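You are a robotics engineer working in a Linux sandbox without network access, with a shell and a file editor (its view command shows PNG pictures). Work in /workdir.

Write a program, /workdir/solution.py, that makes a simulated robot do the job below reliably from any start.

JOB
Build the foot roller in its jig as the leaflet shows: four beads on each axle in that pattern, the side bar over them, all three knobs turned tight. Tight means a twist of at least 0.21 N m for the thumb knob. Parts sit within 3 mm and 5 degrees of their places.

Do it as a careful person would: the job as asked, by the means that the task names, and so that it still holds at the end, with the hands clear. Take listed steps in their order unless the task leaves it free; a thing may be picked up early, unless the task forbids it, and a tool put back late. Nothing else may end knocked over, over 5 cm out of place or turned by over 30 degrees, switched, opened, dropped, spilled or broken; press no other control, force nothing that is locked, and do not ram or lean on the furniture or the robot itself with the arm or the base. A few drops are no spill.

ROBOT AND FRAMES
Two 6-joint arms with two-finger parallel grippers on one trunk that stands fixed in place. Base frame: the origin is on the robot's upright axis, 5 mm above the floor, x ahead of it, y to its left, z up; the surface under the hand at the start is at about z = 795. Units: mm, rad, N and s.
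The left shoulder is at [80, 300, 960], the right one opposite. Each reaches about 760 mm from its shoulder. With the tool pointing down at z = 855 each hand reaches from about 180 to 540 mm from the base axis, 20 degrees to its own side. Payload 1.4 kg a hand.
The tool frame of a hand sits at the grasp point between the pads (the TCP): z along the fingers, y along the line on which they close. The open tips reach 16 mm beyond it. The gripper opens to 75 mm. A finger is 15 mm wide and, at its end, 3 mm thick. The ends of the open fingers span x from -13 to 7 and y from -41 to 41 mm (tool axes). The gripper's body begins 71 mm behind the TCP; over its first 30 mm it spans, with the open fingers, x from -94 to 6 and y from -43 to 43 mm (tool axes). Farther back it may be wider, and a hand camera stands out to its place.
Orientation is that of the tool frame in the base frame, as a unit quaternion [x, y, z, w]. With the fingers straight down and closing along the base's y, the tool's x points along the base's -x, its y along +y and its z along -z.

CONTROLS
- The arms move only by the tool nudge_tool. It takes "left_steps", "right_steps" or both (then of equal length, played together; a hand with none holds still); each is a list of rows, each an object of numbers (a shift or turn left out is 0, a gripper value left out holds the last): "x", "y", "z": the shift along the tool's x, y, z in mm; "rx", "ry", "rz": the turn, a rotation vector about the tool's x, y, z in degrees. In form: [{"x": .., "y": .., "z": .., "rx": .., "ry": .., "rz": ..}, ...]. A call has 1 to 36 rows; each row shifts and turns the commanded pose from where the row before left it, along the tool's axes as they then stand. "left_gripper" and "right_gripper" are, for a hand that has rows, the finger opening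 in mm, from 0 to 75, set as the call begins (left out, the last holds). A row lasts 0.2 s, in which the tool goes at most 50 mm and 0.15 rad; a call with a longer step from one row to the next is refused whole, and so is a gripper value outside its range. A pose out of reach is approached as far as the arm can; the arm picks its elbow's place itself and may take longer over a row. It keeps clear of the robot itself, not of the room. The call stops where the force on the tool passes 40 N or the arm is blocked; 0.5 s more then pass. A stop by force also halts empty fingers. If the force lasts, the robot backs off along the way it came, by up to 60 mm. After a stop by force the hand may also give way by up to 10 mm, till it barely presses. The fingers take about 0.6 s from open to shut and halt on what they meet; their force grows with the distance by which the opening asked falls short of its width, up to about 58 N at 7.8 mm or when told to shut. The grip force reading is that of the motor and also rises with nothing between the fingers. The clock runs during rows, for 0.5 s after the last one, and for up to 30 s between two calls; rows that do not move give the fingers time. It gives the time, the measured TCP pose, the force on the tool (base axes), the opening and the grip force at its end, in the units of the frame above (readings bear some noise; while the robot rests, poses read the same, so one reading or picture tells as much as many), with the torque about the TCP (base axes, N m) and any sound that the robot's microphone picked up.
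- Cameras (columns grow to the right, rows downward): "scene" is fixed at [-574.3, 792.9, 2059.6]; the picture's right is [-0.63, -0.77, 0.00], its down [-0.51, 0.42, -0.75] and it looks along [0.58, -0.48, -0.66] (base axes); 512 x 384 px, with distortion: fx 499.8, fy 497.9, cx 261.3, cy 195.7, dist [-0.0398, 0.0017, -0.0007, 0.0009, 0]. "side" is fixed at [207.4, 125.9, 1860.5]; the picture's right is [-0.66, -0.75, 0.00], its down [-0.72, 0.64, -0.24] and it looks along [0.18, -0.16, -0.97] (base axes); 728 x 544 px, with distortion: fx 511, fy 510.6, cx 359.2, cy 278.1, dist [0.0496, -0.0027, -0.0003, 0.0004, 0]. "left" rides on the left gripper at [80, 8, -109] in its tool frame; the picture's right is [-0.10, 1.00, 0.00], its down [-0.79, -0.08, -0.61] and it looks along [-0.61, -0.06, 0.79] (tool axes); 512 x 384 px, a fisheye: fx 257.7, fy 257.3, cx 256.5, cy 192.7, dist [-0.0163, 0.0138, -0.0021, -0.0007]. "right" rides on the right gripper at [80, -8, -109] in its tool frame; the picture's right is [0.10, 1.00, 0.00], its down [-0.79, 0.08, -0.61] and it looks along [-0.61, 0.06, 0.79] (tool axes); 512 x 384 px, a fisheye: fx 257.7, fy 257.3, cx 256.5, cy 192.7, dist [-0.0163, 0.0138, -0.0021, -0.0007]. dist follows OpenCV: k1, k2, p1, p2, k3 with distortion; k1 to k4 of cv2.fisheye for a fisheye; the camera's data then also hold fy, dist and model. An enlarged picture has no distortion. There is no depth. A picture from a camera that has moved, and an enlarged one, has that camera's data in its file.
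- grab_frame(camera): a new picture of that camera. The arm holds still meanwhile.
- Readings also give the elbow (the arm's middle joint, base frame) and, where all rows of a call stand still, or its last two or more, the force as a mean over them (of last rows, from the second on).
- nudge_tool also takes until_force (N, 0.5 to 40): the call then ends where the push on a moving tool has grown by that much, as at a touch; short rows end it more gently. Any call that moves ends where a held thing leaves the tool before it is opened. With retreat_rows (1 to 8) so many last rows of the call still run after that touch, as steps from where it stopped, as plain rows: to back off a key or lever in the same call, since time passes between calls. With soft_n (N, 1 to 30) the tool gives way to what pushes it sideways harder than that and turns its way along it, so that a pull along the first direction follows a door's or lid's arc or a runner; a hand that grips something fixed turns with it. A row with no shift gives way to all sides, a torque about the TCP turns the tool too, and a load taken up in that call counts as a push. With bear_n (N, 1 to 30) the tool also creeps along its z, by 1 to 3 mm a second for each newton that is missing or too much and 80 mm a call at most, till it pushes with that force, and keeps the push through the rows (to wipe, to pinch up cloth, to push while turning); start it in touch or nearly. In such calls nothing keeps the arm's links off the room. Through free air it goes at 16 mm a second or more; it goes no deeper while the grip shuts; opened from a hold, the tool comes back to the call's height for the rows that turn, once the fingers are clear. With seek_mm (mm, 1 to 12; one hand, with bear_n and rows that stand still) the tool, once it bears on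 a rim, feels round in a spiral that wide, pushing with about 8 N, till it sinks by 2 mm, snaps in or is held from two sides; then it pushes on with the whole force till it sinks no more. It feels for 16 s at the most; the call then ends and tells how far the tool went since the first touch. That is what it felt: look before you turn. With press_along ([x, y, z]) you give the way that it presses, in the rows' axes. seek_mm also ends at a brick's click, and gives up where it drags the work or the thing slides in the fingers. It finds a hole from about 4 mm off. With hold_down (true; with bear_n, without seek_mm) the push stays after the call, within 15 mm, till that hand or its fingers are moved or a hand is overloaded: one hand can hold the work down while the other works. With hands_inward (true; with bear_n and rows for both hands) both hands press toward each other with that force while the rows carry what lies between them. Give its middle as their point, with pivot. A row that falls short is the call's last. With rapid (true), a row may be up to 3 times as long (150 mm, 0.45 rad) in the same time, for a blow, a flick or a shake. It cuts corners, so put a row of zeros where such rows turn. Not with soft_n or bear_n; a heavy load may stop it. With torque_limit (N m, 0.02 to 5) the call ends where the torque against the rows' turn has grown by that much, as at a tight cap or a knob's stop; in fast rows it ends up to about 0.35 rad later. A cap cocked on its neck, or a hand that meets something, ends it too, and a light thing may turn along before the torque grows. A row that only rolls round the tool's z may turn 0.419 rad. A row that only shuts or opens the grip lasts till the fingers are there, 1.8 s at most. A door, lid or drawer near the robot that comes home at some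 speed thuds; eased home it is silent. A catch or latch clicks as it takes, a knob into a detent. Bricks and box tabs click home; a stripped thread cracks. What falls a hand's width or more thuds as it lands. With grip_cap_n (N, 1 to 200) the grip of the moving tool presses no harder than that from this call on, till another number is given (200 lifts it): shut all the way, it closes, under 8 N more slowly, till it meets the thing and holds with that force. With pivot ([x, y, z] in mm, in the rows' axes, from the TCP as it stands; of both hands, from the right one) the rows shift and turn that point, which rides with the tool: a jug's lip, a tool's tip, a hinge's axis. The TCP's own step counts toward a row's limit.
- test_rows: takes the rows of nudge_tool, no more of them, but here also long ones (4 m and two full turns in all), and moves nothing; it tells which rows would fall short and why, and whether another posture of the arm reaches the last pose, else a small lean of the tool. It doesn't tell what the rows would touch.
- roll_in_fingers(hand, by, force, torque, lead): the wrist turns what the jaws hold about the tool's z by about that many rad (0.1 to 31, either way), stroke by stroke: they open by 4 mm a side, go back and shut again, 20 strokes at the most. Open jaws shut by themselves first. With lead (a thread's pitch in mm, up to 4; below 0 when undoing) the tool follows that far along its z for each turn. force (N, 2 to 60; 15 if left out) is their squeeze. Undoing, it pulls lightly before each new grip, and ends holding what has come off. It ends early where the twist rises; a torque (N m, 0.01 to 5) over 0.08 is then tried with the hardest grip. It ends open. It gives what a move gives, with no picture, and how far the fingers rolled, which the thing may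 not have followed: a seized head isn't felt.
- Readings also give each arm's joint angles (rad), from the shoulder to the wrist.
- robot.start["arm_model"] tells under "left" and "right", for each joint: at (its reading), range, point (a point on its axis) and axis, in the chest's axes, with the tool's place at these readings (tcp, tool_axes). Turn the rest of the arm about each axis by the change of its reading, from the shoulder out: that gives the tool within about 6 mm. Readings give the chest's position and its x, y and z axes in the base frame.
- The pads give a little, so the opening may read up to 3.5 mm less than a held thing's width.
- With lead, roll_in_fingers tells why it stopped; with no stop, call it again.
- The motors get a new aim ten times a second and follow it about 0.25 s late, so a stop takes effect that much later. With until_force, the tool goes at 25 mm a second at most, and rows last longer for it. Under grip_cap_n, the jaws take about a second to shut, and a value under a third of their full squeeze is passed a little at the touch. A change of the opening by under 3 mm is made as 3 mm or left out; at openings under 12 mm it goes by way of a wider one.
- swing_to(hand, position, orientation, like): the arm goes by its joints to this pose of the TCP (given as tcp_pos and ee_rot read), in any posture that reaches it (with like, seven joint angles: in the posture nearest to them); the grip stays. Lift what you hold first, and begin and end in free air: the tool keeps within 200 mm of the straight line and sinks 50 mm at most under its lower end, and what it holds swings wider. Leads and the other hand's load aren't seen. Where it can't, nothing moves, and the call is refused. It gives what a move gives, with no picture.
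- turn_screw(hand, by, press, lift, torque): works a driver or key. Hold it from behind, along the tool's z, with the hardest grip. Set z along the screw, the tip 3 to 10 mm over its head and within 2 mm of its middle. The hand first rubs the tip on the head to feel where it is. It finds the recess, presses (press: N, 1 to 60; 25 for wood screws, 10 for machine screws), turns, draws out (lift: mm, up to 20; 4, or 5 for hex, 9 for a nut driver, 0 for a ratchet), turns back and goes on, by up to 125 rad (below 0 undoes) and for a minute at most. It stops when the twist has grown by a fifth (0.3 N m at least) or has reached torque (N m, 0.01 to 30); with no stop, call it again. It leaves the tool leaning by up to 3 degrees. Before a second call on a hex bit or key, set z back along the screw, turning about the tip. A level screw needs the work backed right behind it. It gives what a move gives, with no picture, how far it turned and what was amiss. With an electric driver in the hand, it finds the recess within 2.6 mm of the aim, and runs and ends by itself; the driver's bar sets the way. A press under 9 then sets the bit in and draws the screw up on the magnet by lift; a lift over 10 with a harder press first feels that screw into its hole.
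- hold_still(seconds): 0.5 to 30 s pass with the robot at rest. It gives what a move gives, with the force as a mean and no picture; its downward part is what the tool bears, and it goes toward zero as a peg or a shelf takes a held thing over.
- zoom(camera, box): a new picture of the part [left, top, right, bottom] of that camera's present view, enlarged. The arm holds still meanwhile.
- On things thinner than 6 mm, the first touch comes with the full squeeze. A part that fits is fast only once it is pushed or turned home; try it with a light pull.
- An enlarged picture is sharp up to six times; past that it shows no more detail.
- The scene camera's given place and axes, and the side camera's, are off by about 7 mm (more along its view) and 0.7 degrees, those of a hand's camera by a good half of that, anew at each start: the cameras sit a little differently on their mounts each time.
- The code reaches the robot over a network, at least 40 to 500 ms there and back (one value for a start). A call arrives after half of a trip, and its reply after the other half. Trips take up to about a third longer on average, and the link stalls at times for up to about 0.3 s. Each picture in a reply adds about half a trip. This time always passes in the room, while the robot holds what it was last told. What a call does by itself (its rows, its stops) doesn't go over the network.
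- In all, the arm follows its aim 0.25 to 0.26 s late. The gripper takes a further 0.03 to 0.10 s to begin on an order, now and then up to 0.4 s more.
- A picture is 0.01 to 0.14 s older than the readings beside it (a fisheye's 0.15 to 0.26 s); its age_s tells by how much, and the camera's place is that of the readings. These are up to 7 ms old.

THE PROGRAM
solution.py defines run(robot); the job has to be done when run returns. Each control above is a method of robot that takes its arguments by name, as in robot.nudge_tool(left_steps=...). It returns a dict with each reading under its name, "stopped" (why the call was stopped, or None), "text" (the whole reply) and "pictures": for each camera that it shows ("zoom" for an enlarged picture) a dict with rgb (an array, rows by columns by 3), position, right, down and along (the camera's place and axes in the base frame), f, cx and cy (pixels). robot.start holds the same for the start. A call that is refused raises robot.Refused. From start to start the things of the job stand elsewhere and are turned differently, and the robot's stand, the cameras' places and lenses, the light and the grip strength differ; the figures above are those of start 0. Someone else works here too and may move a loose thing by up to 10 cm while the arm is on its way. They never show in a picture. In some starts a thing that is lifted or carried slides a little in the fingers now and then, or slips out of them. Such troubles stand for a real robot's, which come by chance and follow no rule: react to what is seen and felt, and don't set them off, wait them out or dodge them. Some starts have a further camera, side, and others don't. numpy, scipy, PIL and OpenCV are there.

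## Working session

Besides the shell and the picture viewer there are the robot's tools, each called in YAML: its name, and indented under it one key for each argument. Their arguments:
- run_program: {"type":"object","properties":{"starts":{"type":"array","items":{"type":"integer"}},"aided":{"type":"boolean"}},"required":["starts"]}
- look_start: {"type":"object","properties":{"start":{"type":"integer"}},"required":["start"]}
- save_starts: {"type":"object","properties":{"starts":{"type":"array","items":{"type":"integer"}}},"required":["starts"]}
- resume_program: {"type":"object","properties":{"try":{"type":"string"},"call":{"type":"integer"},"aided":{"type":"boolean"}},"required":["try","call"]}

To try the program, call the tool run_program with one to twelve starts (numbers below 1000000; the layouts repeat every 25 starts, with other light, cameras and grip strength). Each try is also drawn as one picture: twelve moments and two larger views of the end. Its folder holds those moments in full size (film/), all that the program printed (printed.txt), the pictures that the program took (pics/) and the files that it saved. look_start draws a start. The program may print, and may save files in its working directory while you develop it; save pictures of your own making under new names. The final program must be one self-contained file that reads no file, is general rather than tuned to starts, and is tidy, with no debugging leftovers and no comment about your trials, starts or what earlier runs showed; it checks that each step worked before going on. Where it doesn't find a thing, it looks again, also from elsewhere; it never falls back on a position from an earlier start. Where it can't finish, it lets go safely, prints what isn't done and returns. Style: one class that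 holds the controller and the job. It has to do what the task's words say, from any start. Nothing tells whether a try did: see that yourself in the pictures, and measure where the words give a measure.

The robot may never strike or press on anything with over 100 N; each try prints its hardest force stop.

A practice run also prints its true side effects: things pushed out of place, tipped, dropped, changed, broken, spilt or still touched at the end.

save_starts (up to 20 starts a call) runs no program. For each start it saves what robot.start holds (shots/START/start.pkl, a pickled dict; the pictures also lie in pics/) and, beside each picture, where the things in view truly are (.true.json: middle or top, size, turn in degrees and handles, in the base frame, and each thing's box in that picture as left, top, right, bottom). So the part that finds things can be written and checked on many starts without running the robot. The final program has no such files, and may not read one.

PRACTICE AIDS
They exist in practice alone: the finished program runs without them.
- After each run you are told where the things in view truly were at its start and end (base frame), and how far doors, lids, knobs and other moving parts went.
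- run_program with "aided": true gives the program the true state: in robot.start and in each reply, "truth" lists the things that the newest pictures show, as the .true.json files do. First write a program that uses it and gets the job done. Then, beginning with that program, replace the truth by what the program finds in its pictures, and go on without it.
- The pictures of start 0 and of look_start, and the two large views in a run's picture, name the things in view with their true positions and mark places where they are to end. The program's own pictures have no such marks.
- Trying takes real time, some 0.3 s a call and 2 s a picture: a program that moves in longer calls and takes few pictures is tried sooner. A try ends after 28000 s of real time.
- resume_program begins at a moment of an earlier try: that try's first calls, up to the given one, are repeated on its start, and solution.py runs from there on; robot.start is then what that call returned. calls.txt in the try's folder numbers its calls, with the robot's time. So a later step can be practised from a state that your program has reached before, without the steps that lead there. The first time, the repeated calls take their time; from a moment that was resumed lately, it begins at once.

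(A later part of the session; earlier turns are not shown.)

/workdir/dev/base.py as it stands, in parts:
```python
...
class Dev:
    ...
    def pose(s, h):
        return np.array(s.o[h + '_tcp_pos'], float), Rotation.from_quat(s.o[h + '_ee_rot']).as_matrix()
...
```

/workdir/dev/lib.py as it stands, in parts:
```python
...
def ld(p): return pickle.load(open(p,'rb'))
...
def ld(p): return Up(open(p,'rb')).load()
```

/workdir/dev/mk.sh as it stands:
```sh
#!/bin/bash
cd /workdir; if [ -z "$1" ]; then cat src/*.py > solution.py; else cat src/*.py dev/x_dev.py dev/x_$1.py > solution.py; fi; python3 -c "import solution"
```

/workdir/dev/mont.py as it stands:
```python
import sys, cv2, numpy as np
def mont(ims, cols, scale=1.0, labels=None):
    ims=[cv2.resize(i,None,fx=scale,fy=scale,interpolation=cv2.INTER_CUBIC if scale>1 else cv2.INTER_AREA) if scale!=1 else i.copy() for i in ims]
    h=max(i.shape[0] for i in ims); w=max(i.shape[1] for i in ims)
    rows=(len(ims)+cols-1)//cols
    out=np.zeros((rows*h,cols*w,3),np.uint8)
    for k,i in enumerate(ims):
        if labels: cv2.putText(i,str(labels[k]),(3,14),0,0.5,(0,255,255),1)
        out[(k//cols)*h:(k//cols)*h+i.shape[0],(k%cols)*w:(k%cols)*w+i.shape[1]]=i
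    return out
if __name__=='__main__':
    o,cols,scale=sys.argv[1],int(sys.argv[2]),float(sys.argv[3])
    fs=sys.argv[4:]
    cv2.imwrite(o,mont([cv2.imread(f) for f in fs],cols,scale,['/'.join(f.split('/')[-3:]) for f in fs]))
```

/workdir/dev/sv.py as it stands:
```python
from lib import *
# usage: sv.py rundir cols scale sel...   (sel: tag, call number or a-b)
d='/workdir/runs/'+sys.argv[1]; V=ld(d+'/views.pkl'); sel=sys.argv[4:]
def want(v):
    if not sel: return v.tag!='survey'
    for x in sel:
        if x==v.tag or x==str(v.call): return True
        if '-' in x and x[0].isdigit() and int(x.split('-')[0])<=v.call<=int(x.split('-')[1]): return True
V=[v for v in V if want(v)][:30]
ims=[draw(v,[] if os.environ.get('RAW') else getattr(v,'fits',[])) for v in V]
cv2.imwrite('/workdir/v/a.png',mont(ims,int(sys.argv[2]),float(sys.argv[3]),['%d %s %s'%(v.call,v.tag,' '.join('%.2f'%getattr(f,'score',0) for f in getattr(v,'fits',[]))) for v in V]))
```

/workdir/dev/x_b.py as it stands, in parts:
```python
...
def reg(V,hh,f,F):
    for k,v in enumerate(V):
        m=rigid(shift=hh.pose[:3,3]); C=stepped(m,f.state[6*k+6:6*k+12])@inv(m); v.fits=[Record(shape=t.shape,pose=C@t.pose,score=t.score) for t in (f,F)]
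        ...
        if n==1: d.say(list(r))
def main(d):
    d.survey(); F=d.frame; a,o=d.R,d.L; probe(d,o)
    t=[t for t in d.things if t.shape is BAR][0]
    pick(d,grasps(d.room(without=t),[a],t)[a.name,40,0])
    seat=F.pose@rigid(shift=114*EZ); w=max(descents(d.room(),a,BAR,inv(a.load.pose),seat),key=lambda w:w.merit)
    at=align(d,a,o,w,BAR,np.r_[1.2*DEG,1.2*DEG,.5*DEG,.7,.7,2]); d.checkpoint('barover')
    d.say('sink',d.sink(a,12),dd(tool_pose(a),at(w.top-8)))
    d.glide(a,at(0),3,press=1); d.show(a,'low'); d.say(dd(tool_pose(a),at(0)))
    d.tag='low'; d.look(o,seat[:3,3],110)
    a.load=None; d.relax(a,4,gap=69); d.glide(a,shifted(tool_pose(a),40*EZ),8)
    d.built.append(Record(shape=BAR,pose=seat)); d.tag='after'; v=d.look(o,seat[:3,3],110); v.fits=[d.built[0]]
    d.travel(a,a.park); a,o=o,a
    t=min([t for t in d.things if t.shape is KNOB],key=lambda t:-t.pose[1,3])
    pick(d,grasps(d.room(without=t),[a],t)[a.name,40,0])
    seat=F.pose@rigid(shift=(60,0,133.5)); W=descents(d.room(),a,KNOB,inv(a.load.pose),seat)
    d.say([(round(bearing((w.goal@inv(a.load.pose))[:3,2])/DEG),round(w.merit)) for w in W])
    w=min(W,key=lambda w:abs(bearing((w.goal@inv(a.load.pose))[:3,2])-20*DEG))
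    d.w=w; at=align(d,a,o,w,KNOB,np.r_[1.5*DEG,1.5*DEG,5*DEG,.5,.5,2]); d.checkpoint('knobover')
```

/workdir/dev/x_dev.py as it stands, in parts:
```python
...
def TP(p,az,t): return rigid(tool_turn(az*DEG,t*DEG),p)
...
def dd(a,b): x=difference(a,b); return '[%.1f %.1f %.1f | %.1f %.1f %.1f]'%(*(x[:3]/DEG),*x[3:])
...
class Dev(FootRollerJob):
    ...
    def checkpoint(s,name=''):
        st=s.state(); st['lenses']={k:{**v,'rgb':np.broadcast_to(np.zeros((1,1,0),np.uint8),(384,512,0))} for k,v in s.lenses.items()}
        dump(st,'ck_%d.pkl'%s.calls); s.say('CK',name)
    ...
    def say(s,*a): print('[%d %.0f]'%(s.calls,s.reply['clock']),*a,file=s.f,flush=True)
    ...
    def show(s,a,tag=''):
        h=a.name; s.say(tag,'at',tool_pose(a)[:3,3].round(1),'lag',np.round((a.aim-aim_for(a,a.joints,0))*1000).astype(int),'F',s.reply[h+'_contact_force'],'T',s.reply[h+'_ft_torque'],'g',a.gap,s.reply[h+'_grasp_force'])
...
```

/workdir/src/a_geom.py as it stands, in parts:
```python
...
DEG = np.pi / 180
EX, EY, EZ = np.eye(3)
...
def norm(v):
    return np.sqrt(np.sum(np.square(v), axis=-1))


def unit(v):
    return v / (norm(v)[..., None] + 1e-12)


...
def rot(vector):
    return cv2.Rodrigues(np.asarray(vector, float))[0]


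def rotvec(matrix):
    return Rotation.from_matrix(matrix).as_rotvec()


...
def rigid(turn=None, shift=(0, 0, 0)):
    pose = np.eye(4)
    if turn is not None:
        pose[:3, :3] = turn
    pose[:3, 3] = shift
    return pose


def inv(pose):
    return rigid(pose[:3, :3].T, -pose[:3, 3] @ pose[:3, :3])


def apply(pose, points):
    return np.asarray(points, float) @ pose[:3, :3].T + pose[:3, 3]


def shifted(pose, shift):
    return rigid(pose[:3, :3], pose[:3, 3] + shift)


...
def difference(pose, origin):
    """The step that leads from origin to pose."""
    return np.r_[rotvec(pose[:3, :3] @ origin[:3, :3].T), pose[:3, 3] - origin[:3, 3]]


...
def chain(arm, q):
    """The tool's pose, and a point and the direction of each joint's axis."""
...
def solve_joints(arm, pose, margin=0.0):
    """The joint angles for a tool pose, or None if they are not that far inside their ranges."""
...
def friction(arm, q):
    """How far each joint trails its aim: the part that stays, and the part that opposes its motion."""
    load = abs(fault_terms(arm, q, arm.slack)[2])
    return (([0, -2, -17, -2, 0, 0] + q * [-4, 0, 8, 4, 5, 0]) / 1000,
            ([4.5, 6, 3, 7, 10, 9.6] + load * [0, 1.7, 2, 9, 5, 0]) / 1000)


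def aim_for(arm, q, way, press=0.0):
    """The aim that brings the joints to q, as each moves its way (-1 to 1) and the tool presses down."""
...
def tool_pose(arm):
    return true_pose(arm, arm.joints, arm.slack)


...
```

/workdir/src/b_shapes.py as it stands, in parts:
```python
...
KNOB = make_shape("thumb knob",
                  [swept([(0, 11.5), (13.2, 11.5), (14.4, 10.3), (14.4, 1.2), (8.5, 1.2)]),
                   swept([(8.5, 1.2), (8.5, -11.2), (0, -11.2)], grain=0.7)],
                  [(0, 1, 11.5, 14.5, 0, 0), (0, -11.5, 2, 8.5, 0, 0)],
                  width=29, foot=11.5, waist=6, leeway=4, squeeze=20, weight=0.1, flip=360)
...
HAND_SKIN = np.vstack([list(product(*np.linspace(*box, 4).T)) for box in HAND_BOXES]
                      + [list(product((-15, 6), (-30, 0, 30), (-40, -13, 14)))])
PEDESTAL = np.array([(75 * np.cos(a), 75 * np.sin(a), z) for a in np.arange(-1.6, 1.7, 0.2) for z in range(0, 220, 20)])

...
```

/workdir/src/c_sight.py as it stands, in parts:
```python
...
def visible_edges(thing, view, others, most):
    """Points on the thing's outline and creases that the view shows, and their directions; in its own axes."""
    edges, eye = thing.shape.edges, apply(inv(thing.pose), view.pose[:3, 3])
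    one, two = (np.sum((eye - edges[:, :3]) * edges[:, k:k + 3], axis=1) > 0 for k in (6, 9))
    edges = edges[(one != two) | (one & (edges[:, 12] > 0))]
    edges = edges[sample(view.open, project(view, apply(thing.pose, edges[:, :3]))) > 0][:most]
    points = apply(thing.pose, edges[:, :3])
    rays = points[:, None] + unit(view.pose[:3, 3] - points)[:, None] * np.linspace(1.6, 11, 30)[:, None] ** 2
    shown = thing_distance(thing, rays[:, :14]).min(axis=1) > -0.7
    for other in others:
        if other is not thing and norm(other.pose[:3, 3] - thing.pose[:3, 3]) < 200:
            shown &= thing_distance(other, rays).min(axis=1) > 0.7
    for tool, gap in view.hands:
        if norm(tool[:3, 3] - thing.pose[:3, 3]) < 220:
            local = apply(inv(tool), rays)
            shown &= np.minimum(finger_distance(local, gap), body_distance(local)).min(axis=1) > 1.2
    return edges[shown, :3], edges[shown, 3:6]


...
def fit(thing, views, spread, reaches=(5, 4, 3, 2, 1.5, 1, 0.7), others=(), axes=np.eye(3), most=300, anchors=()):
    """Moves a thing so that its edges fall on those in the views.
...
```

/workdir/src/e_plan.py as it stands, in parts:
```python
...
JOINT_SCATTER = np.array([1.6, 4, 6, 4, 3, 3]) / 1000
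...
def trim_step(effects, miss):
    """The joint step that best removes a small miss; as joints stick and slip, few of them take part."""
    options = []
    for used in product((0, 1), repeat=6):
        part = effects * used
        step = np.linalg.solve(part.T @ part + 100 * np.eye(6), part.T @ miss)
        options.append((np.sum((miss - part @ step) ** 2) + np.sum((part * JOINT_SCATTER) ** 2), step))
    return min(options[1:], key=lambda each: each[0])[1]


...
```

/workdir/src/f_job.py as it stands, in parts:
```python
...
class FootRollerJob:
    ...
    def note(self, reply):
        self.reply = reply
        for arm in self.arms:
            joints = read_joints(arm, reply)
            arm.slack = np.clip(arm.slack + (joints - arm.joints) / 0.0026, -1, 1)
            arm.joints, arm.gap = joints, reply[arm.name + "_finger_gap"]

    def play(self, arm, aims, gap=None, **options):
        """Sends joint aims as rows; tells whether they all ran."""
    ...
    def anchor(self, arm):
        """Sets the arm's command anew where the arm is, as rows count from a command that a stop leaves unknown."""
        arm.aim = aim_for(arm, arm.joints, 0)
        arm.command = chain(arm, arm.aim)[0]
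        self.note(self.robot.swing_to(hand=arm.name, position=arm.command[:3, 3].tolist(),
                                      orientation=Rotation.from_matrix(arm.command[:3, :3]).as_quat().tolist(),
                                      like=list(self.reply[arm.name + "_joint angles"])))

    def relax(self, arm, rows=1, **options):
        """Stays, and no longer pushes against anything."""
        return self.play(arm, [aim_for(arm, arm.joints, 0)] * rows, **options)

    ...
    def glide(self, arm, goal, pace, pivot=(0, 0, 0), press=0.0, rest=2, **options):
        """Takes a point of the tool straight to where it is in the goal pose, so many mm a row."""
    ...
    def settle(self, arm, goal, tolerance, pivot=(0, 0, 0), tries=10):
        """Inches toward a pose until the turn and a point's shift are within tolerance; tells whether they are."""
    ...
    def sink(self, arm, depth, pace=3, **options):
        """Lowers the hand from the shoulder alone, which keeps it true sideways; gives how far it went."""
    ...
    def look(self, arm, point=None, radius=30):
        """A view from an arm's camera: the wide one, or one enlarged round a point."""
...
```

```bash
cd /workdir && cat runs/015_start0/log.txt | cut -c1-200; python3 dev/sv.py 015_start0 6 0.5; tail -2 runs/015_start0/calls.txt
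```

```text
[2 5] ['stopped', 'text', 'every row is in reach', 'truth', 'pictures']
[4 27] seen [-0.1 0.1 -0.3 | 1.1 -1.0 -0.7] 0.7451335472304904
[5 30] settled True 0 [-0.1 -0.3 0.1 | 0.3 -0.1 -0.0]
[6 32] gripped at [349.9 -42.8  29.8] lag [ 1  1  1 -2  0  0] F [-0.9, -0.9, -0.1] T [0.0, -0.06, -0.02] g 54.5 57.9
[6 32] [-0.1 -0.3 0.1 | 0.5 -0.1 0.4]
[7 35] lifted [-0.1 -0.2 0.0 | -0.1 -0.9 -2.9]
[8 35] held 0.46673555904405406 [-1.1 0.4 0.4 | -1.1 0.4 0.1] [-0.65 -0.02 -0.76 -0.27  0.87  6.25]
[9 39] over [-0.5 0.5 -0.5 | -0.2 -2.8 -3.6]
[12 43] both [-0.2 0.4 -1.0 | 0.6 -0.6 -0.9] 0.52 miss [-0.7 0.9 -1.4 | 0.3 -3.5 0.5] [-0.66  0.44  0.37  1.5  -0.83  0.17]
[14 46] settled True 2 [-0.2 0.6 0.0 | -0.0 -0.2 -1.3]
[16 46] both [-0.0 -0.3 -0.1 | -0.6 0.6 -0.4] 0.52 miss [-0.2 0.2 -0.1 | -0.7 0.3 -1.7] [-0.45  0.3   0.65  1.32 -0.3   0.27]
[17 47] settled True 1 [-0.2 0.1 0.0 | -0.6 0.3 -1.2]
[19 47] both [0.1 -0.1 -0.0 | -0.1 0.9 -0.3] 0.51 miss [-0.1 0.0 -0.0 | -0.7 1.1 -1.4] [-0.22  0.27  0.8   1.44 -0.64  0.35]
[21 50] settled True 2 [-0.5 -0.2 -0.1 | -0.0 0.1 -1.5]
[23 50] both [-0.2 0.1 -0.1 | 0.1 0.1 -0.2] 0.51 miss [-0.7 -0.1 -0.2 | 0.1 0.2 -1.7] [-0.38  0.25  1.03  1.42 -0.45  0.02]
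[23 50] settled True 0 [-0.7 -0.1 -0.2 | 0.1 0.3 -1.6]
[23 50] CK barover
[24 52] sink 4.894255288105228 [-0.8 0.6 -0.2 | -0.0 0.8 5.5]
[25 55] low at [447.8 -41.  144. ] lag [ -7 -13  15  -1 -12 -16] F [3.3, 2.1, 2.1] T [-0.17, 0.03, -0.06] g 54.5 57.7
[25 55] [-0.2 -0.1 -0.2 | -0.4 0.3 0.6]
[32 70] seen [-0.2 0.3 0.0 | 0.9 0.7 1.0] 0.41603964074861594
[33 73] settled True 0 [-0.2 -0.2 0.2 | 1.3 0.5 -0.4]
[34 75] gripped at [399.1 131.1  29.2] lag [ 2  0 -1  2 -2  1] F [-0.6, -0.5, -0.2] T [0.01, -0.03, -0.01] g 29.0 16.2
[34 75] [-0.3 -0.3 0.1 | 1.4 0.2 -0.2]
[35 78] lifted [-0.1 0.4 0.3 | 0.7 2.0 -2.7]
[36 78] held 0.5721669846850829 [0.8 2.9 -1.4 | -0.1 1.2 -1.5] [-0.69  0.03 -0.73  4.77  0.23  7.7 ]
[36 78] [(-107, 6), (-97, 7), (-87, 7), (-77, 6), (-67, 6), (-57, 7), (-47, 7), (-37, 8), (-27, 10), (-17, 11), (-7, 11), (3, 10), (13, 9), (23, 9), (33, 8)]
[37 84] over [-0.6 0.4 -0.3 | 1.6 -0.4 -0.7]
[40 88] both [-0.1 -0.9 0.1 | 3.2 0.9 -2.0] 0.56 miss [-0.7 -0.6 -0.2 | 4.8 0.3 2.4] [-1.88 -0.45  1.64 -0.85 -0.36  0.6 ]
[45 93] settled True 5 [-0.4 1.5 -1.3 | 0.4 -0.1 -0.1]
[47 93] both [-0.0 0.3 0.2 | 0.0 -0.4 -0.2] 0.57 miss [-0.4 1.7 -1.1 | 0.2 -0.7 -0.4] [-2.2  -0.09  1.95 -0.89 -0.19  0.63]
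[62 109] settled False 15 [1.3 2.5 -3.0 | 1.5 -0.2 1.1]
[64 109] both [-0.1 -0.1 0.2 | -0.0 -0.0 -0.3] 0.56 miss [1.3 2.4 -2.8 | 1.1 -0.2 0.7] [-1.93 -0.01  2.18 -0.87 -0.24  0.61]
[79 125] settled False 15 [0.4 2.2 -0.3 | 1.2 0.3 1.3]
[81 125] both [-0.1 0.1 0.2 | -0.6 -0.3 -0.1] 0.54 miss [0.2 2.2 -0.1 | 0.3 -0.0 1.1] [-1.58  0.22  2.28 -0.87 -0.37  0.65]
[96 141] settled False 15 [-0.2 2.5 1.8 | 1.1 0.4 2.7]
[96 141] CK knobover
245 140.0 s nudge_tool
246 141.0 s nudge_tool
```

View /workdir/v/a.png

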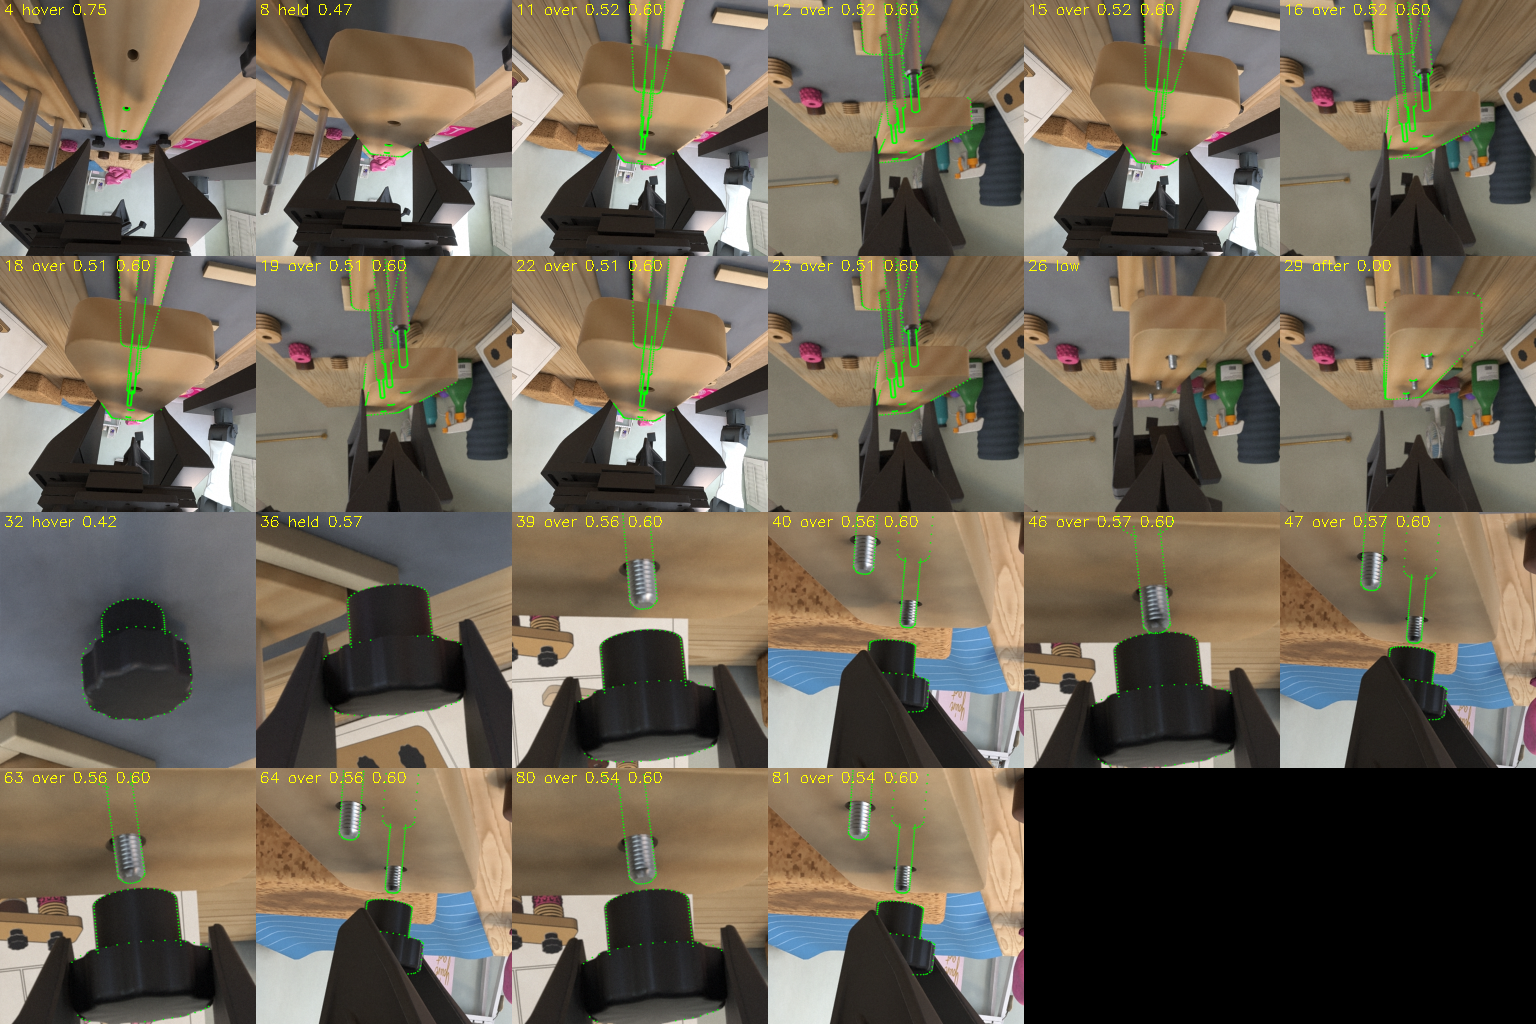

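```bash
cd /workdir && python3 - <<'E'
p='src/c_sight.py'; s=open(p).read()
s=s.replace("""    rays = points[:, None] + unit(view.pose[:3, 3] - points)[:, None] * np.linspace(1.6, 11, 30)[:, None] ** 2
""","""    sight = (view.pose[:3, 3] - points)[:, None]
    rays = points[:, None] + unit(sight) * np.minimum(np.linspace(1.6, 11, 30) ** 2, norm(sight) - 25)[..., None]
""")
open(p,'w').write(s)
E
cd dev; cat > t16.py <<'E'
from lib import *
arms,D,M=ld('/workdir/runs/015_start0/data.pkl'); a=arms[0]
for c,tag,m in M:
    if 48<=c<=79:
        aim,q,b,F,T,g=m[0]; print(c,np.round((aim-aim_for(a,b,0))*1000).astype(int),np.round((q-b)*1000,1))
print(np.array(friction(a,q))*1000,a.faults[3]*1000)
R=[]
for P,q,t in D:
    pts=apply(chain(a,q)[0],HAND_SKIN); k=pts[:,0].argmin(); J=chain(a,q)[1]
    R.append(('body' in t,pts[k].round(),norm((pts-a.base)[:,:2]).min().round(),J[4].round(),t[:0] if 'body' in t or 'True' in t or 'true' in t else t[:150]))
R.sort(key=lambda r:r[1][0]); last=max(i for i,r in enumerate(R) if r[0])
for r in R[max(0,last-32):last+3]: print(*r)
print(D[0][2][:200])
E
python3 t16.py
```

```text
48 [ 1  5 -4  4 -4 22] [-0.6 -0.3 -0.2 -0.2  0.1 10. ]
49 [ 1  5 -4  3 -3 14] [ 0.5 -0.   0.2 -0.9  0.   1.7]
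50 [ 1  5 -4  2 -3 14] [0. 0. 0. 0. 0. 0.]
51 [ 1  5 -4  2 -3 14] [-0.3  0.3 -6.7  1.5 -0.3  9.5]
52 [ 1  5 -4  4 -4 22] [-0.1  0.3 -1.9  1.7  0.1 11.7]
53 [ 1  6 -4  4 -3 11] [0. 0. 0. 0. 0. 0.]
54 [ 1  6 -4  4 -3 11] [0. 0. 0. 0. 0. 0.]
55 [ 1  6 -4  4 -3 11] [ 0.5 -0.5 -1.2 -0.   0.3  7.1]
56 [ 1 25 -4  4 -3  3] [-0.4  4.2  0.  -0.2  0.1 -0. ]
57 [  1   7  -4   3  -3 -11] [ 0.  -0.  -6.2  4.2 -0.6 -8.6]
58 [ 1  7 -4  4 -4 21] [ 0.1  0.  -1.   1.   0.3 11.7]
59 [ 1 25 -4  4 -3  3] [-0.3  4.8  0.  -0.9  0.2  0.1]
60 [ 1  7 -4  2 -3 12] [  0.3  -1.3 -10.9   9.8  -0.5  -0.2]
61 [ 1 27 -4  4 -3 13] [ 0.1  9.  -1.1 -0.1  0.4  9.3]
62 [  1   7  -4   4  -3 -13] [ 0.3 -0.2 -2.6  3.3 -0.5 -7.4]
65 [ 1  6 -4  4 -4 -9] [-0.  -0.   0.1  0.2 -0.1 -1.5]
66 [ 1  6 -4  4 -4 -9] [0. 0. 0. 0. 0. 0.]
67 [ 1  6 -4  4 -4 -9] [ 0.7 -0.1 -8.3  5.6  1.  -5.6]
68 [ 1  6 -4  4 19 31] [ 0.  -0.7 -2.4  1.1 10.3 23. ]
69 [ 1 26 -4  4  4 16] [-0.8  2.4  0.6  0.3 -1.   7.1]
70 [  1   7  -3   4   2 -15] [ 0.5 -1.3 -7.3  5.3  0.5 -8.7]
71 [ 1 29 -4  4  3 19] [-0.5  8.5  1.6 -1.9 -0.3 10.6]
72 [  1   7  -2   1   3 -13] [ 0.1  0.1 -1.9  2.   0.2 -5.8]
73 [ 1  7 -4  4  3 14] [ 0.3 -0.   0.5 -1.2 -0.   7.7]
74 [  1   7  -3   2   3 -12] [ 0.2  0.1 -0.6  1.2  0.4 -7.1]
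75 [ 1  7 -4  4  3 13] [ 0.1 -0.3  0.5 -1.1 -0.3  1.9]
76 [ 1  6 -3  2  3 12] [-0.1  0.  -0.  -0.2 -0.   6.8]
77 [   1    6   -3   28  -28 -100] [ -0.4   0.2  -0.9  16.9 -18.  -89.1]
78 [ 1  7 -4  4 -4 -9] [ 0.4  0.3 -0.2 -0.3 -0.9 -4.1]
79 [ 1  7 -4  3 19 22] [ 0.  -0.4  0.   0.1  5.2 13.3]
[[ 3.12 -2.   -8.2   2.21 -3.39  0.  ]
 [ 4.5  22.77 13.67 11.98 11.98  9.6 ]] [ 2.16  1.08 -0.54  0.29  1.91  1.14]
False [ 120.  292. 1056.] 60.0 [ 212.  303. 1165.] every row is in reach
True [120.  87. 841.] 178.0 [179.  95. 971.] 
False [ 121.  -36. 1039.] 314.0 [ 175.  -63. 1040.] every row is in reach
False [ 122.  -30. 1104.] 311.0 [ 231.  -85. 1181.] every row is in reach
False [ 123.  324. 1010.] 66.0 [ 179.  329. 1142.] every row is in reach
True [124. 207. 968.] 99.0 [184. 205. 972.] 
False [ 124.  279. 1043.] 67.0 [ 196.  323. 1160.] every row is in reach
False [125. 445. 883.] 126.0 [205. 386. 986.] every row is in reach
False [125. 355. 929.] 77.0 [ 214.  352. 1041.] every row is in reach
False [ 126.  273. 1020.] 71.0 [ 187.  271. 1025.] every row is in reach
False [128. 334. 940.] 76.0 [ 203.  272. 1046.] every row is in reach
False [128. -61. 969.] 336.0 [ 239.  -34. 1056.] every row is in reach
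False [129. 261. 931.] 80.0 [249. 218. 998.] every row is in reach
False [130. 534. 914.] 190.0 [225. 461. 993.] every row is in reach
False [130. 347. 914.] 84.0 [238. 392. 997.] every row is in reach
False [ 130.  328. 1106.] 75.0 [ 238.  396. 1171.] every row is in reach
False [131. 126. 888.] 187.0 [186.  50. 997.] every row is in reach
False [132.  54. 927.] 232.0 [ 211.   32. 1045.] every row is in reach
False [133. -67. 909.] 326.0 [ 201.  -53. 1035.] every row is in reach
False [ 134.  178. 1105.] 127.0 [ 235.  256. 1172.] every row is in reach
False [136.  63. 916.] 191.0 [228. 137. 998.] every row is in reach
False [ 137.  370. 1037.] 87.0 [ 201.  320. 1155.] every row is in reach
False [138. 385. 964.] 116.0 [ 242.  338. 1050.] every row is in reach
False [ 139.  326. 1091.] 83.0 [ 223.  243. 1173.] every row is in reach
False [140. 228. 876.] 108.0 [217. 186. 990.] every row is in reach
False [ 142.  144. 1105.] 118.0 [ 205.  237. 1158.] every row is in reach
False [145. 111. 936.] 168.0 [247. 191. 997.] every row is in reach
True [145. -32. 855.] 293.0 [212. -10. 980.] 
False [ 148. -176.  948.] 327.0 [ 203. -113. 1006.] every row is in reach
False [ 148.   44. 1107.] 216.0 [ 248.  123. 1174.] every row is in reach
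False [ 149.  157. 1085.] 100.0 [ 195.  146. 1175.] every row is in reach
False [ 149.  371. 1101.] 114.0 [ 244.  452. 1172.] every row is in reach
True [ 150. -164.  967.] 444.0 [ 210. -173.  972.] 
False [ 150.  372. 1090.] 115.0 [ 261.  331. 1172.] every row is in reach
False [152. 208. 939.] 130.0 [ 246.  200. 1047.] every row is in reach
every row is in reach
```

```bash
cd /workdir/dev; cat > t17.py <<'E'
from lib import *
for r in ('010_start0','011_start1','011_start5','011_start8','011_start12','011_start23'):
    arms,_,M=ld(f'/workdir/runs/{r}/data.pkl')
    for k,a in enumerate(arms):
      for tg in ('survey','small'):
        out=[]
        for j in range(6):
            X=[];Y=[]
            for c,tag,m in M:
                aim,q,b=m[k][:3]
                if tag==tg and abs(q[j]-b[j])>.006:
                    bi,dr=friction(a,q); w=np.sign(q[j]-b[j]); X.append([1,w]); Y.append(1000*(aim[j]-q[j]-bi[j]-dr[j]*w))
            if len(X)<4: out.append('   -   '); continue
            p=np.linalg.lstsq(np.array(X),np.array(Y))[0]; out.append('%3.0f %3.0f ±%.0f'%(*p,np.std(Y-np.array(X)@p)))
        print(r[9:].ljust(2),a.name[0],tg[:2],' | '.join(out))
arms,D,M=ld('/workdir/runs/015_start0/data.pkl'); a=arms[0]
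R=[]
for P,q,t in D:
    T,J,_=chain(a,q); R.append(('body' in t,apply(T,[80,8,-121]).round(),J[4].round(),J[3].round(),apply(T,[-44,0,-78]).round()))
for r in R:
    if r[0]: print(*r[1:])
print()
for r in R:
    if not r[0] and ((r[1][0]<165 and r[1][2]<935) or (r[2][0]<215 and r[2][2]<990)): print(*r[1:3])
E
python3 t17.py
```

```text
0  l su  -2  -0 ±3 |   3  -1 ±4 |  -3  -1 ±6 |   2  -1 ±5 |   2  -1 ±5 |  -1  -0 ±5
0  l sm  -4   0 ±2 |    -    |   2  -3 ±10 |  -1  -5 ±6 |   2   3 ±2 |  -1  -1 ±3
0  r su  -0   1 ±3 |   0  -1 ±4 |   0  -2 ±7 |   0  -2 ±3 |  -2  -0 ±5 |  -2  -1 ±5
0  r sm   5   1 ±2 |    -    |   7  -1 ±5 |  -1  -4 ±5 |  -3   1 ±2 |  -1   0 ±3
1  l su  -1   0 ±3 |   0  -2 ±6 |   4  -2 ±8 |  -2  -1 ±6 |   1  -2 ±4 |  -0  -0 ±3
1  l sm  -3   2 ±2 |    -    |   1  -4 ±15 |   0  -4 ±7 |   2   3 ±2 |   0  -0 ±3
1  r su  -1  -1 ±3 |  -2  -2 ±5 |   1  -1 ±9 |   2  -2 ±7 |  -1  -0 ±2 |  -2  -0 ±4
1  r sm   2   0 ±3 |    -    |  11  -0 ±5 |  -3  -1 ±6 |  -2   1 ±3 |  -1  -0 ±3
5  l su  -0   0 ±2 |  -2  -2 ±3 |   3  -3 ±4 |   0  -2 ±5 |   2  -3 ±4 |   2  -1 ±2
5  l sm    -    |    -    |    -    |    -    |    -    |    -   
5  r su   1  -1 ±2 |   1  -2 ±3 |   0   0 ±5 |   0   3 ±5 |  -1   1 ±2 |  -2   2 ±4
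5  r sm    -    |    -    |    -    |    -    |    -    |    -   
8  l su  -1   1 ±2 |  -0  -0 ±4 |   0  -0 ±5 |   0   3 ±5 |   2   1 ±6 |   1  -0 ±2
8  l sm  -4   2 ±2 |    -    |  -0  -3 ±5 |   2  -0 ±6 |   1   4 ±2 |  -1   1 ±2
8  r su   0   0 ±2 |  -0  -0 ±3 |  -0  -1 ±5 |   0   0 ±3 |  -1  -0 ±2 |  -1  -1 ±4
8  r sm   3   1 ±1 |    -    |   1   0 ±4 |  -1   0 ±3 |  -2   3 ±2 |  -1   1 ±3
12 l su  -0  -1 ±3 |  -3  -1 ±5 |   6  -1 ±10 |  -3   1 ±5 |   1   3 ±2 |   3   1 ±4
12 l sm  -1   1 ±3 |    -    |  16 -11 ±16 |  -4  -5 ±12 |   2   1 ±2 |   0   3 ±3
12 r su  -0  -0 ±3 |   1  -1 ±4 |  -1   1 ±7 |   1   1 ±4 |  -0  -3 ±3 |  -1   1 ±3
12 r sm   2  -0 ±1 |    -    |  -1  -2 ±9 |   3  -1 ±6 |  -2   0 ±2 |  -1   0 ±2
23 l su  -0  -0 ±2 |   0  -2 ±4 |   2  -2 ±6 |  -0   1 ±6 |   4  -0 ±6 |   2  -0 ±2
23 l sm    -    |    -    |    -    |    -    |    -    |    -   
23 r su   1   0 ±3 |   1  -1 ±5 |   2   1 ±4 |  -0   1 ±6 |   1  -1 ±2 |   0   1 ±2
23 r sm    -    |    -    |    -    |    -    |    -    |    -   
[118. 284. 903.] [ 156.  266. 1029.] [ 101.  285. 1074.] [225. 255. 974.]
[139. 399. 853.] [190. 401. 975.] [ 146.  368. 1025.] [250. 430. 917.]
[111. 213. 940.] [ 153.  153. 1050.] [ 129.  190. 1110.] [189. 115. 979.]
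[108.  79. 857.] [134.  44. 981.] [ 119.   96. 1032.] [183.  -4. 925.]
[148. 378. 873.] [204. 338. 985.] [ 162.  327. 1046.] [258. 323. 917.]
[ 175. -191.  845.] [ 210. -173.  972.] [ 212. -180. 1045.] [ 275. -146.  918.]
[152. 425. 834.] [157. 378. 957.] [ 168.  386. 1030.] [191. 319. 901.]
[140. 168. 909.] [ 174.  209. 1030.] [ 171.  211. 1104.] [216. 257. 969.]
[126. 184. 862.] [147. 136. 984.] [ 122.  184. 1034.] [186.  84. 924.]
[126. 179. 858.] [170. 212. 978.] [ 155.  223. 1050.] [220. 249. 916.]
[104. 185. 873.] [149. 141. 990.] [ 126.  182. 1047.] [196. 106. 924.]
[161. 236. 846.] [184. 205. 972.] [ 137.  241. 1016.] [243. 164. 920.]
[147. 108. 843.] [179.  95. 971.] [ 152.  141. 1023.] [248.  76. 920.]
[ 73.  37. 852.] [115.  30. 977.] [ 109.   60. 1044.] [183.  18. 921.]
[119. 293. 874.] [165. 244. 989.] [ 123.  267. 1045.] [214. 214. 921.]
[166.  -6. 856.] [212. -10. 980.] [ 195.   24. 1044.] [279. -14. 923.]

[159. 452. 881.] [205. 386. 986.]
[164. 120. 886.] [186.  50. 997.]
[129. -10. 919.] [ 219.  -57. 1005.]
[128. 529. 909.] [190. 448. 993.]
[149. 350. 927.] [ 214.  352. 1041.]
[102.  61. 889.] [154.   8. 998.]
[ 80. 411. 899.] [171. 421. 995.]
[ 59.  42. 910.] [ 103.   31. 1034.]
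[ 96.  44. 887.] [162.  12. 997.]
[158. 277. 921.] [249. 218. 998.]
[163.  67. 926.] [ 211.   32. 1045.]
[163. 540. 908.] [225. 461. 993.]
[141. 173. 931.] [ 209.  181. 1045.]
[152. 349. 905.] [238. 392. 997.]
[163. -20. 915.] [ 175.  -63. 1040.]
[132. 214. 900.] [ 159.  189. 1027.]
[158.  69. 909.] [228. 137. 998.]
[150. 116. 903.] [ 200.   43. 1002.]
[ 92. -63. 922.] [ 148.  -43. 1040.]
[158. -44. 910.] [ 201.  -53. 1035.]
```

```bash
cd /workdir && python3 - <<'E'
p='src/a_geom.py'; s=open(p).read()
s=s.replace("([0, -2, -17, -2, 0, 0] + q * [-4, 0, 8, 4, 5, 0])","([0, -2, -15, -2, 0, 0] + q * [0, 0, 8, 4, 1, 0])").replace("[4.5, 6, 3, 7, 10, 9.6]","[5, 6, 3, 7, 11, 9.6]")
open(p,'w').write(s)
p='src/b_shapes.py'; s=open(p).read()
a=s.index("PEDESTAL = "); b=s.index("\n",a)
s=s[:a]+'''# Points that fence off an arm's pedestal and the beam under it, counted from the pedestal's foot.
PEDESTAL = np.array([(80 * np.cos(a), 80 * np.sin(a), z) for a in np.arange(-1.6, 1.7, 0.2) for z in range(0, 200, 20)]
                    + list(product((60, 80, 100), range(-300, 300, 20), (20, 40, 60))))'''+s[b:]
open(p,'w').write(s)
p='src/e_plan.py'; s=open(p).read()
s=s.replace("options.append((np.sum((miss - part @ step) ** 2) + np.sum((part * JOINT_SCATTER) ** 2), step))","options.append((10 * np.sum((miss - part @ step) ** 4) + np.sum((part * JOINT_SCATTER) ** 2), step))")
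open(p,'w').write(s)
s=open('dev/x_b.py').read(); s=s[:s.index('def main')]
s+='''
def see(d,a,o,K,tag,free=False):
    F=d.frame; d.tag=tag; V=[d.look(e,K.pose[:3,3]-6*EZ,26) for e in (a,o)]
    f=fit(K,V,[.1,.1,.001,3,3,3],anchors=[F],others=d.built); reg(V,K,f,F); d.say(tag,round(f.score,2),dd(f.pose,d.w.goal)); return f
def main(d):
    a,o,w=d.L,d.R,d.w
    held=lambda: Record(shape=KNOB,pose=tool_pose(a)@a.load.pose)
    at=lambda z,s=0: shifted(w.goal,z*EZ)@rigid(rot(EZ*s*DEG))@inv(a.load.pose)
    tip=apply(a.load.pose,-11.5*EZ)
    c=d.calls; ok=d.settle(a,at(w.top+4),np.r_[2*DEG,2*DEG,10*DEG,.7,.7,2.5],tip,15); d.say('settled',ok,d.calls-c,dd(held().pose,w.goal))
    see(d,a,o,held(),'over')
    d.say('sink',d.sink(a,12,2)); d.show(a); d.say(dd(held().pose,w.goal)); see(d,a,o,held(),'sunk')
    d.say('sink',d.sink(a,10,2)); d.show(a); d.say(dd(held().pose,w.goal)); f=see(d,a,o,held(),'sunk')
    z=(f.pose-w.goal)[2,3]
    for s in (-30,-60,-85):
        d.glide(a,at(z,s),15,tip,press=2); d.show(a); d.say(dd(held().pose,w.goal)); f=see(d,a,o,held(),'turn')
    d.checkpoint('turned')
    d.relax(a,4,gap=42); d.show(a); see(d,a,o,f,'open')
'''
open('dev/x_c.py','w').write(s)
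E
dev/mk.sh c; echo /workdir/runs/015_start0/ck_96.pkl > dev/resume.txt
```

```text
(no output)
```

resume_program:
  try: "015_start0"
  call: 246

```text
start 0: the program ran to its end; ended at 159 s after 22 calls; force stops 0; side effects: none; picture: runs/016_start0/film.png
truly, at the start (base frame, mm): grooved roller bead middle [558.0, -206.0, 814.0], turned -113.0 degrees; knobbly roller bead middle [506.0, 197.0, 817.0], turned -85.0 degrees; knobbly roller bead middle [333.0, -276.0, 817.0], turned -88.0 degrees; grooved roller bead middle [271.0, 151.0, 817.0], turned -112.0 degrees; smooth roller bead middle [421.0, 322.0, 808.0], turned -29.0 degrees; grooved roller bead middle [409.0, -342.0, 815.0], turned 134.0 degrees; grooved roller bead middle [269.0, 252.0, 817.0], turned -108.0 degrees; smooth roller bead middle [325.0, -347.0, 814.0], turned -60.0 degrees; grooved roller bead middle [305.0, -188.0, 817.0], turned -21.0 degrees; knobbly roller bead middle [536.0, -316.0, 817.0], turned 11.0 degrees; knobbly roller bead middle [350.0, 104.0, 817.0], turned 116.0 degrees; grooved roller bead middle [346.0, 280.0, 813.0], turned -62.0 degrees; roller side bar middle [368.0, -35.0, 820.0], turned -88.0 degrees; thumb knob middle [284.0, -105.0, 816.0], turned -1.0 degrees; thumb knob middle [418.0, 133.0, 816.0], turned -145.0 degrees; thumb knob middle [281.0, 80.0, 816.0], turned -168.0 degrees
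truly, at the end (base frame, mm): grooved roller bead middle [558.0, -206.0, 814.0], turned -113.0 degrees; knobbly roller bead middle [506.0, 197.0, 817.0], turned -85.0 degrees; knobbly roller bead middle [333.0, -276.0, 817.0], turned -88.0 degrees; grooved roller bead middle [271.0, 151.0, 817.0], turned -112.0 degrees; smooth roller bead middle [421.0, 322.0, 808.0], turned -29.0 degrees; grooved roller bead middle [409.0, -342.0, 815.0], turned 134.0 degrees; grooved roller bead middle [269.0, 252.0, 817.0], turned -108.0 degrees; smooth roller bead middle [325.0, -347.0, 814.0], turned -60.0 degrees; grooved roller bead middle [305.0, -188.0, 817.0], turned -21.0 degrees; knobbly roller bead middle [536.0, -316.0, 817.0], turned 11.0 degrees; knobbly roller bead middle [350.0, 104.0, 817.0], turned 116.0 degrees; grooved roller bead middle [346.0, 280.0, 813.0], turned -62.0 degrees; roller side bar middle [466.0, -33.0, 934.0], turned -88.0 degrees; thumb knob middle [284.0, -105.0, 816.0], turned -1.0 degrees; thumb knob middle [392.0, 150.0, 816.0], turned 6.0 degrees; thumb knob middle [281.0, 80.0, 816.0], turned -168.0 degrees
```

```bash
cd /workdir && r=$(ls runs | tail -1); echo $r; cat runs/$r/log.txt | cut -c1-200; python3 dev/sv.py $r 6 0.5
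```

```text
016_start0
[97 142] TEXT left hand out of reach, approached as far as the arm can: row 1 (row 1: the arm would meet the other arm; short by 7.0 mm and 0.035 rad)
[98 143] settled False 2 [-0.5 2.4 2.4 | -0.0 0.4 16.3]
[100 143] over 0.56 [-0.3 2.4 2.4 | 0.5 1.1 16.4]
[101 146] sink 0.4412435850139218
[101 146]  at [442.2  23.1 184. ] lag [-1 50 -2  2 -2  0] F [-0.8, 1.5, -0.5] T [0.01, -0.01, -0.04] g 29.0 16.4
[101 146] [-0.4 2.5 2.4 | -0.1 0.5 15.9]
[103 146] sunk 0.56 [-0.2 2.5 2.4 | 0.5 1.0 16.4]
[104 148] sink 0.33236681038056304
[104 148]  at [442.1  23.4 183.7] lag [-1 45 -1  0  0  0] F [-2.1, 3.6, -1.3] T [-0.01, -0.01, 0.0] g 29.0 16.3
[104 148] [-0.4 2.5 2.4 | -0.2 0.8 15.5]
[106 148] sunk 0.57 [-0.2 2.5 2.4 | 0.5 1.0 16.4]
[107 151]  at [435.9  27.7 184. ] lag [  6   0  20 -16  14  12] F [2.0, -2.6, 0.6] T [-0.01, 0.02, 0.03] g 29.0 16.5
[107 151] [0.2 1.2 -30.2 | -6.1 2.9 15.9]
[109 151] turn 0.52 [-0.2 0.5 -30.2 | -5.4 2.6 16.6]
[110 154]  at [436.4  31.7 182.2] lag [  1   7  14 -13   4  13] F [1.7, -1.0, 0.0] T [0.03, 0.01, 0.01] g 29.0 16.0
[110 154] [-0.3 1.5 -59.9 | -6.6 4.9 14.1]
[112 154] turn 0.55 [-0.4 0.3 -59.9 | -5.7 4.7 15.3]
[113 156]  at [437.7  32.6 185.1] lag [ 3 43 -6  8  6 13] F [-3.3, 1.7, -1.0] T [-0.01, -0.05, 0.01] g 29.0 16.5
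[113 156] [-0.6 1.6 -84.6 | -6.8 4.8 17.0]
[115 156] turn 0.53 [-1.4 0.8 -84.7 | -5.9 4.9 18.1]
[115 156] CK turned
[116 158] TEXT heard: thud
[116 158]  at [437.6  32.5 186.3] lag [ 1  2  3 -3  0  0] F [0.5, -0.6, -1.2] T [0.0, 0.02, 0.0] g 42.0 0.1
[118 158] open 0.18 [-0.9 0.9 -84.7 | -4.2 9.0 18.3]
```

View /workdir/v/a.png

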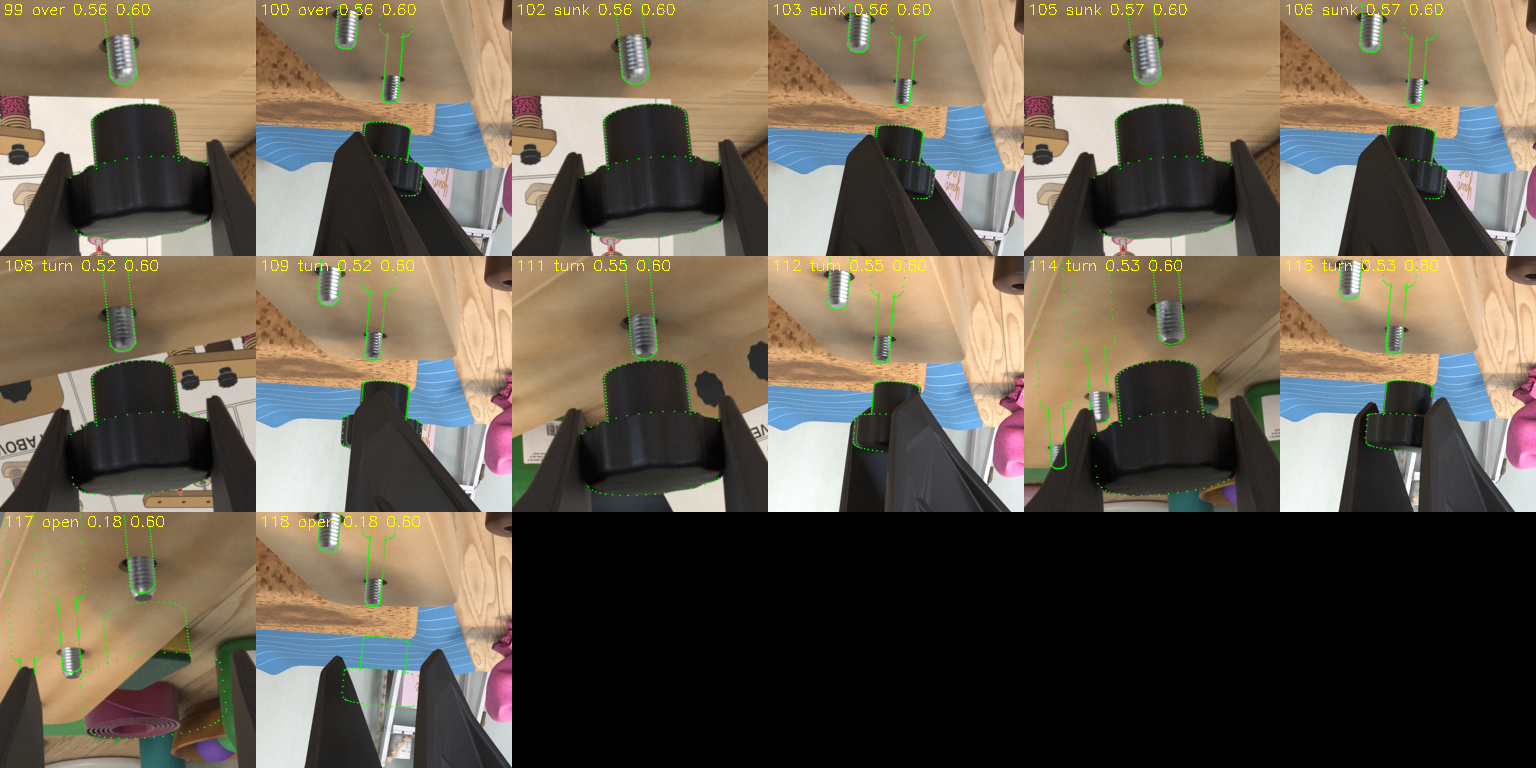

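```bash
cd /workdir && cat > dev/x_d.py <<'E'
def rows_to(a,poses):
    last=a.command; rows=[]
    for c in poses:
        st,last=inv(last)@c,c; rows.append(dict(zip(("x","y","z","rx","ry","rz"),np.r_[st[:3,3],rotvec(st[:3,:3])/DEG].tolist())))
    return rows
def offset(d,a,tag):
    q0=a.aim.copy(); out=[]
    for pat in ([1,1,-1,1,1,1],[1,1,1,-1,-1,1]):
        for sg in (1,-1):
            d.play(a,list(q0+sg*np.array(pat)*np.c_[[.07,.07,.07,.05,.035,.02,.01,0,0]])); out.append(difference(chain(a,a.joints)[0],chain(a,q0)[0]))
    m=np.mean(out,axis=0); d.say(tag,(m[:3]*1000).round(),m[3:].round(1))
def sw(d,a,q):
    a.aim=q; a.command=chain(a,q)[0]
    d.note(d.robot.swing_to(hand=a.name,position=a.command[:3,3].tolist(),orientation=Rotation.from_matrix(a.command[:3,:3]).as_quat().tolist()))
    d.say('  swung',dd(chain(a,a.joints)[0],a.command))
def main(d):
    a=d.L; q0=solve_joints(a,TP([520,300,1010],0,42)); q1=solve_joints(a,TP([480,340,1030],0,42))
    d.play(a,[solve_joints(a,shifted(a.command,[-30,20,120])),q0,q0],gap=30)
    offset(d,a,'base'); offset(d,a,'base')
    sw(d,a,q0); offset(d,a,'swing same')
    sw(d,a,q1); offset(d,a,'swing far')
    sw(d,a,q0); offset(d,a,'swing back')
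    a.command=shifted(a.command,[0,10,0]); offset(d,a,'desync y')
    sw(d,a,q0); offset(d,a,'swing same')
    d.anchor(a); d.say('  anch',dd(chain(a,a.joints)[0],a.command)); offset(d,a,'anchor')
    sw(d,a,q0)
    for k in (150,300):
        d.say(d.robot.test_rows(left_steps=rows_to(a,[shifted(a.command,[k,0,0])]))['text'])
    d.note(d.robot.hold_still(seconds=.5)); offset(d,a,'hold')
E
dev/mk.sh d
```

```text
(no output)
```

run_program:
  starts: [0]
  aided: true

```text
start 0: the program ran to its end; ended at 101 s after 46 calls; force stops 0; side effects: none; picture: runs/017_start0/film.png
truly, at the start (base frame, mm): grooved roller bead middle [558.0, -206.0, 814.0], turned -113.0 degrees; knobbly roller bead middle [506.0, 197.0, 817.0], turned -85.0 degrees; knobbly roller bead middle [333.0, -276.0, 817.0], turned -88.0 degrees; grooved roller bead middle [271.0, 151.0, 817.0], turned -112.0 degrees; smooth roller bead middle [421.0, 322.0, 808.0], turned -29.0 degrees; grooved roller bead middle [409.0, -342.0, 815.0], turned 134.0 degrees; grooved roller bead middle [269.0, 252.0, 817.0], turned -108.0 degrees; smooth roller bead middle [325.0, -347.0, 814.0], turned -60.0 degrees; grooved roller bead middle [305.0, -188.0, 817.0], turned -21.0 degrees; knobbly roller bead middle [536.0, -316.0, 817.0], turned 11.0 degrees; knobbly roller bead middle [350.0, 104.0, 817.0], turned 116.0 degrees; grooved roller bead middle [346.0, 280.0, 813.0], turned -62.0 degrees; roller side bar middle [368.0, -35.0, 820.0], turned -88.0 degrees; thumb knob middle [284.0, -105.0, 816.0], turned -1.0 degrees; thumb knob middle [418.0, 133.0, 816.0], turned -145.0 degrees; thumb knob middle [281.0, 80.0, 816.0], turned -168.0 degrees
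truly, at the end (base frame, mm): grooved roller bead middle [558.0, -206.0, 814.0], turned -113.0 degrees; knobbly roller bead middle [506.0, 197.0, 817.0], turned -85.0 degrees; knobbly roller bead middle [333.0, -276.0, 817.0], turned -88.0 degrees; grooved roller bead middle [271.0, 151.0, 817.0], turned -112.0 degrees; smooth roller bead middle [421.0, 322.0, 808.0], turned -29.0 degrees; grooved roller bead middle [409.0, -342.0, 815.0], turned 134.0 degrees; grooved roller bead middle [269.0, 252.0, 817.0], turned -108.0 degrees; smooth roller bead middle [325.0, -347.0, 814.0], turned -60.0 degrees; grooved roller bead middle [305.0, -188.0, 817.0], turned -21.0 degrees; knobbly roller bead middle [536.0, -316.0, 817.0], turned 11.0 degrees; knobbly roller bead middle [350.0, 104.0, 817.0], turned 116.0 degrees; grooved roller bead middle [346.0, 280.0, 813.0], turned -62.0 degrees; roller side bar middle [368.0, -35.0, 820.0], turned -88.0 degrees; thumb knob middle [284.0, -105.0, 816.0], turned -1.0 degrees; thumb knob middle [418.0, 133.0, 816.0], turned -145.0 degrees; thumb knob middle [281.0, 80.0, 816.0], turned -168.0 degrees
```

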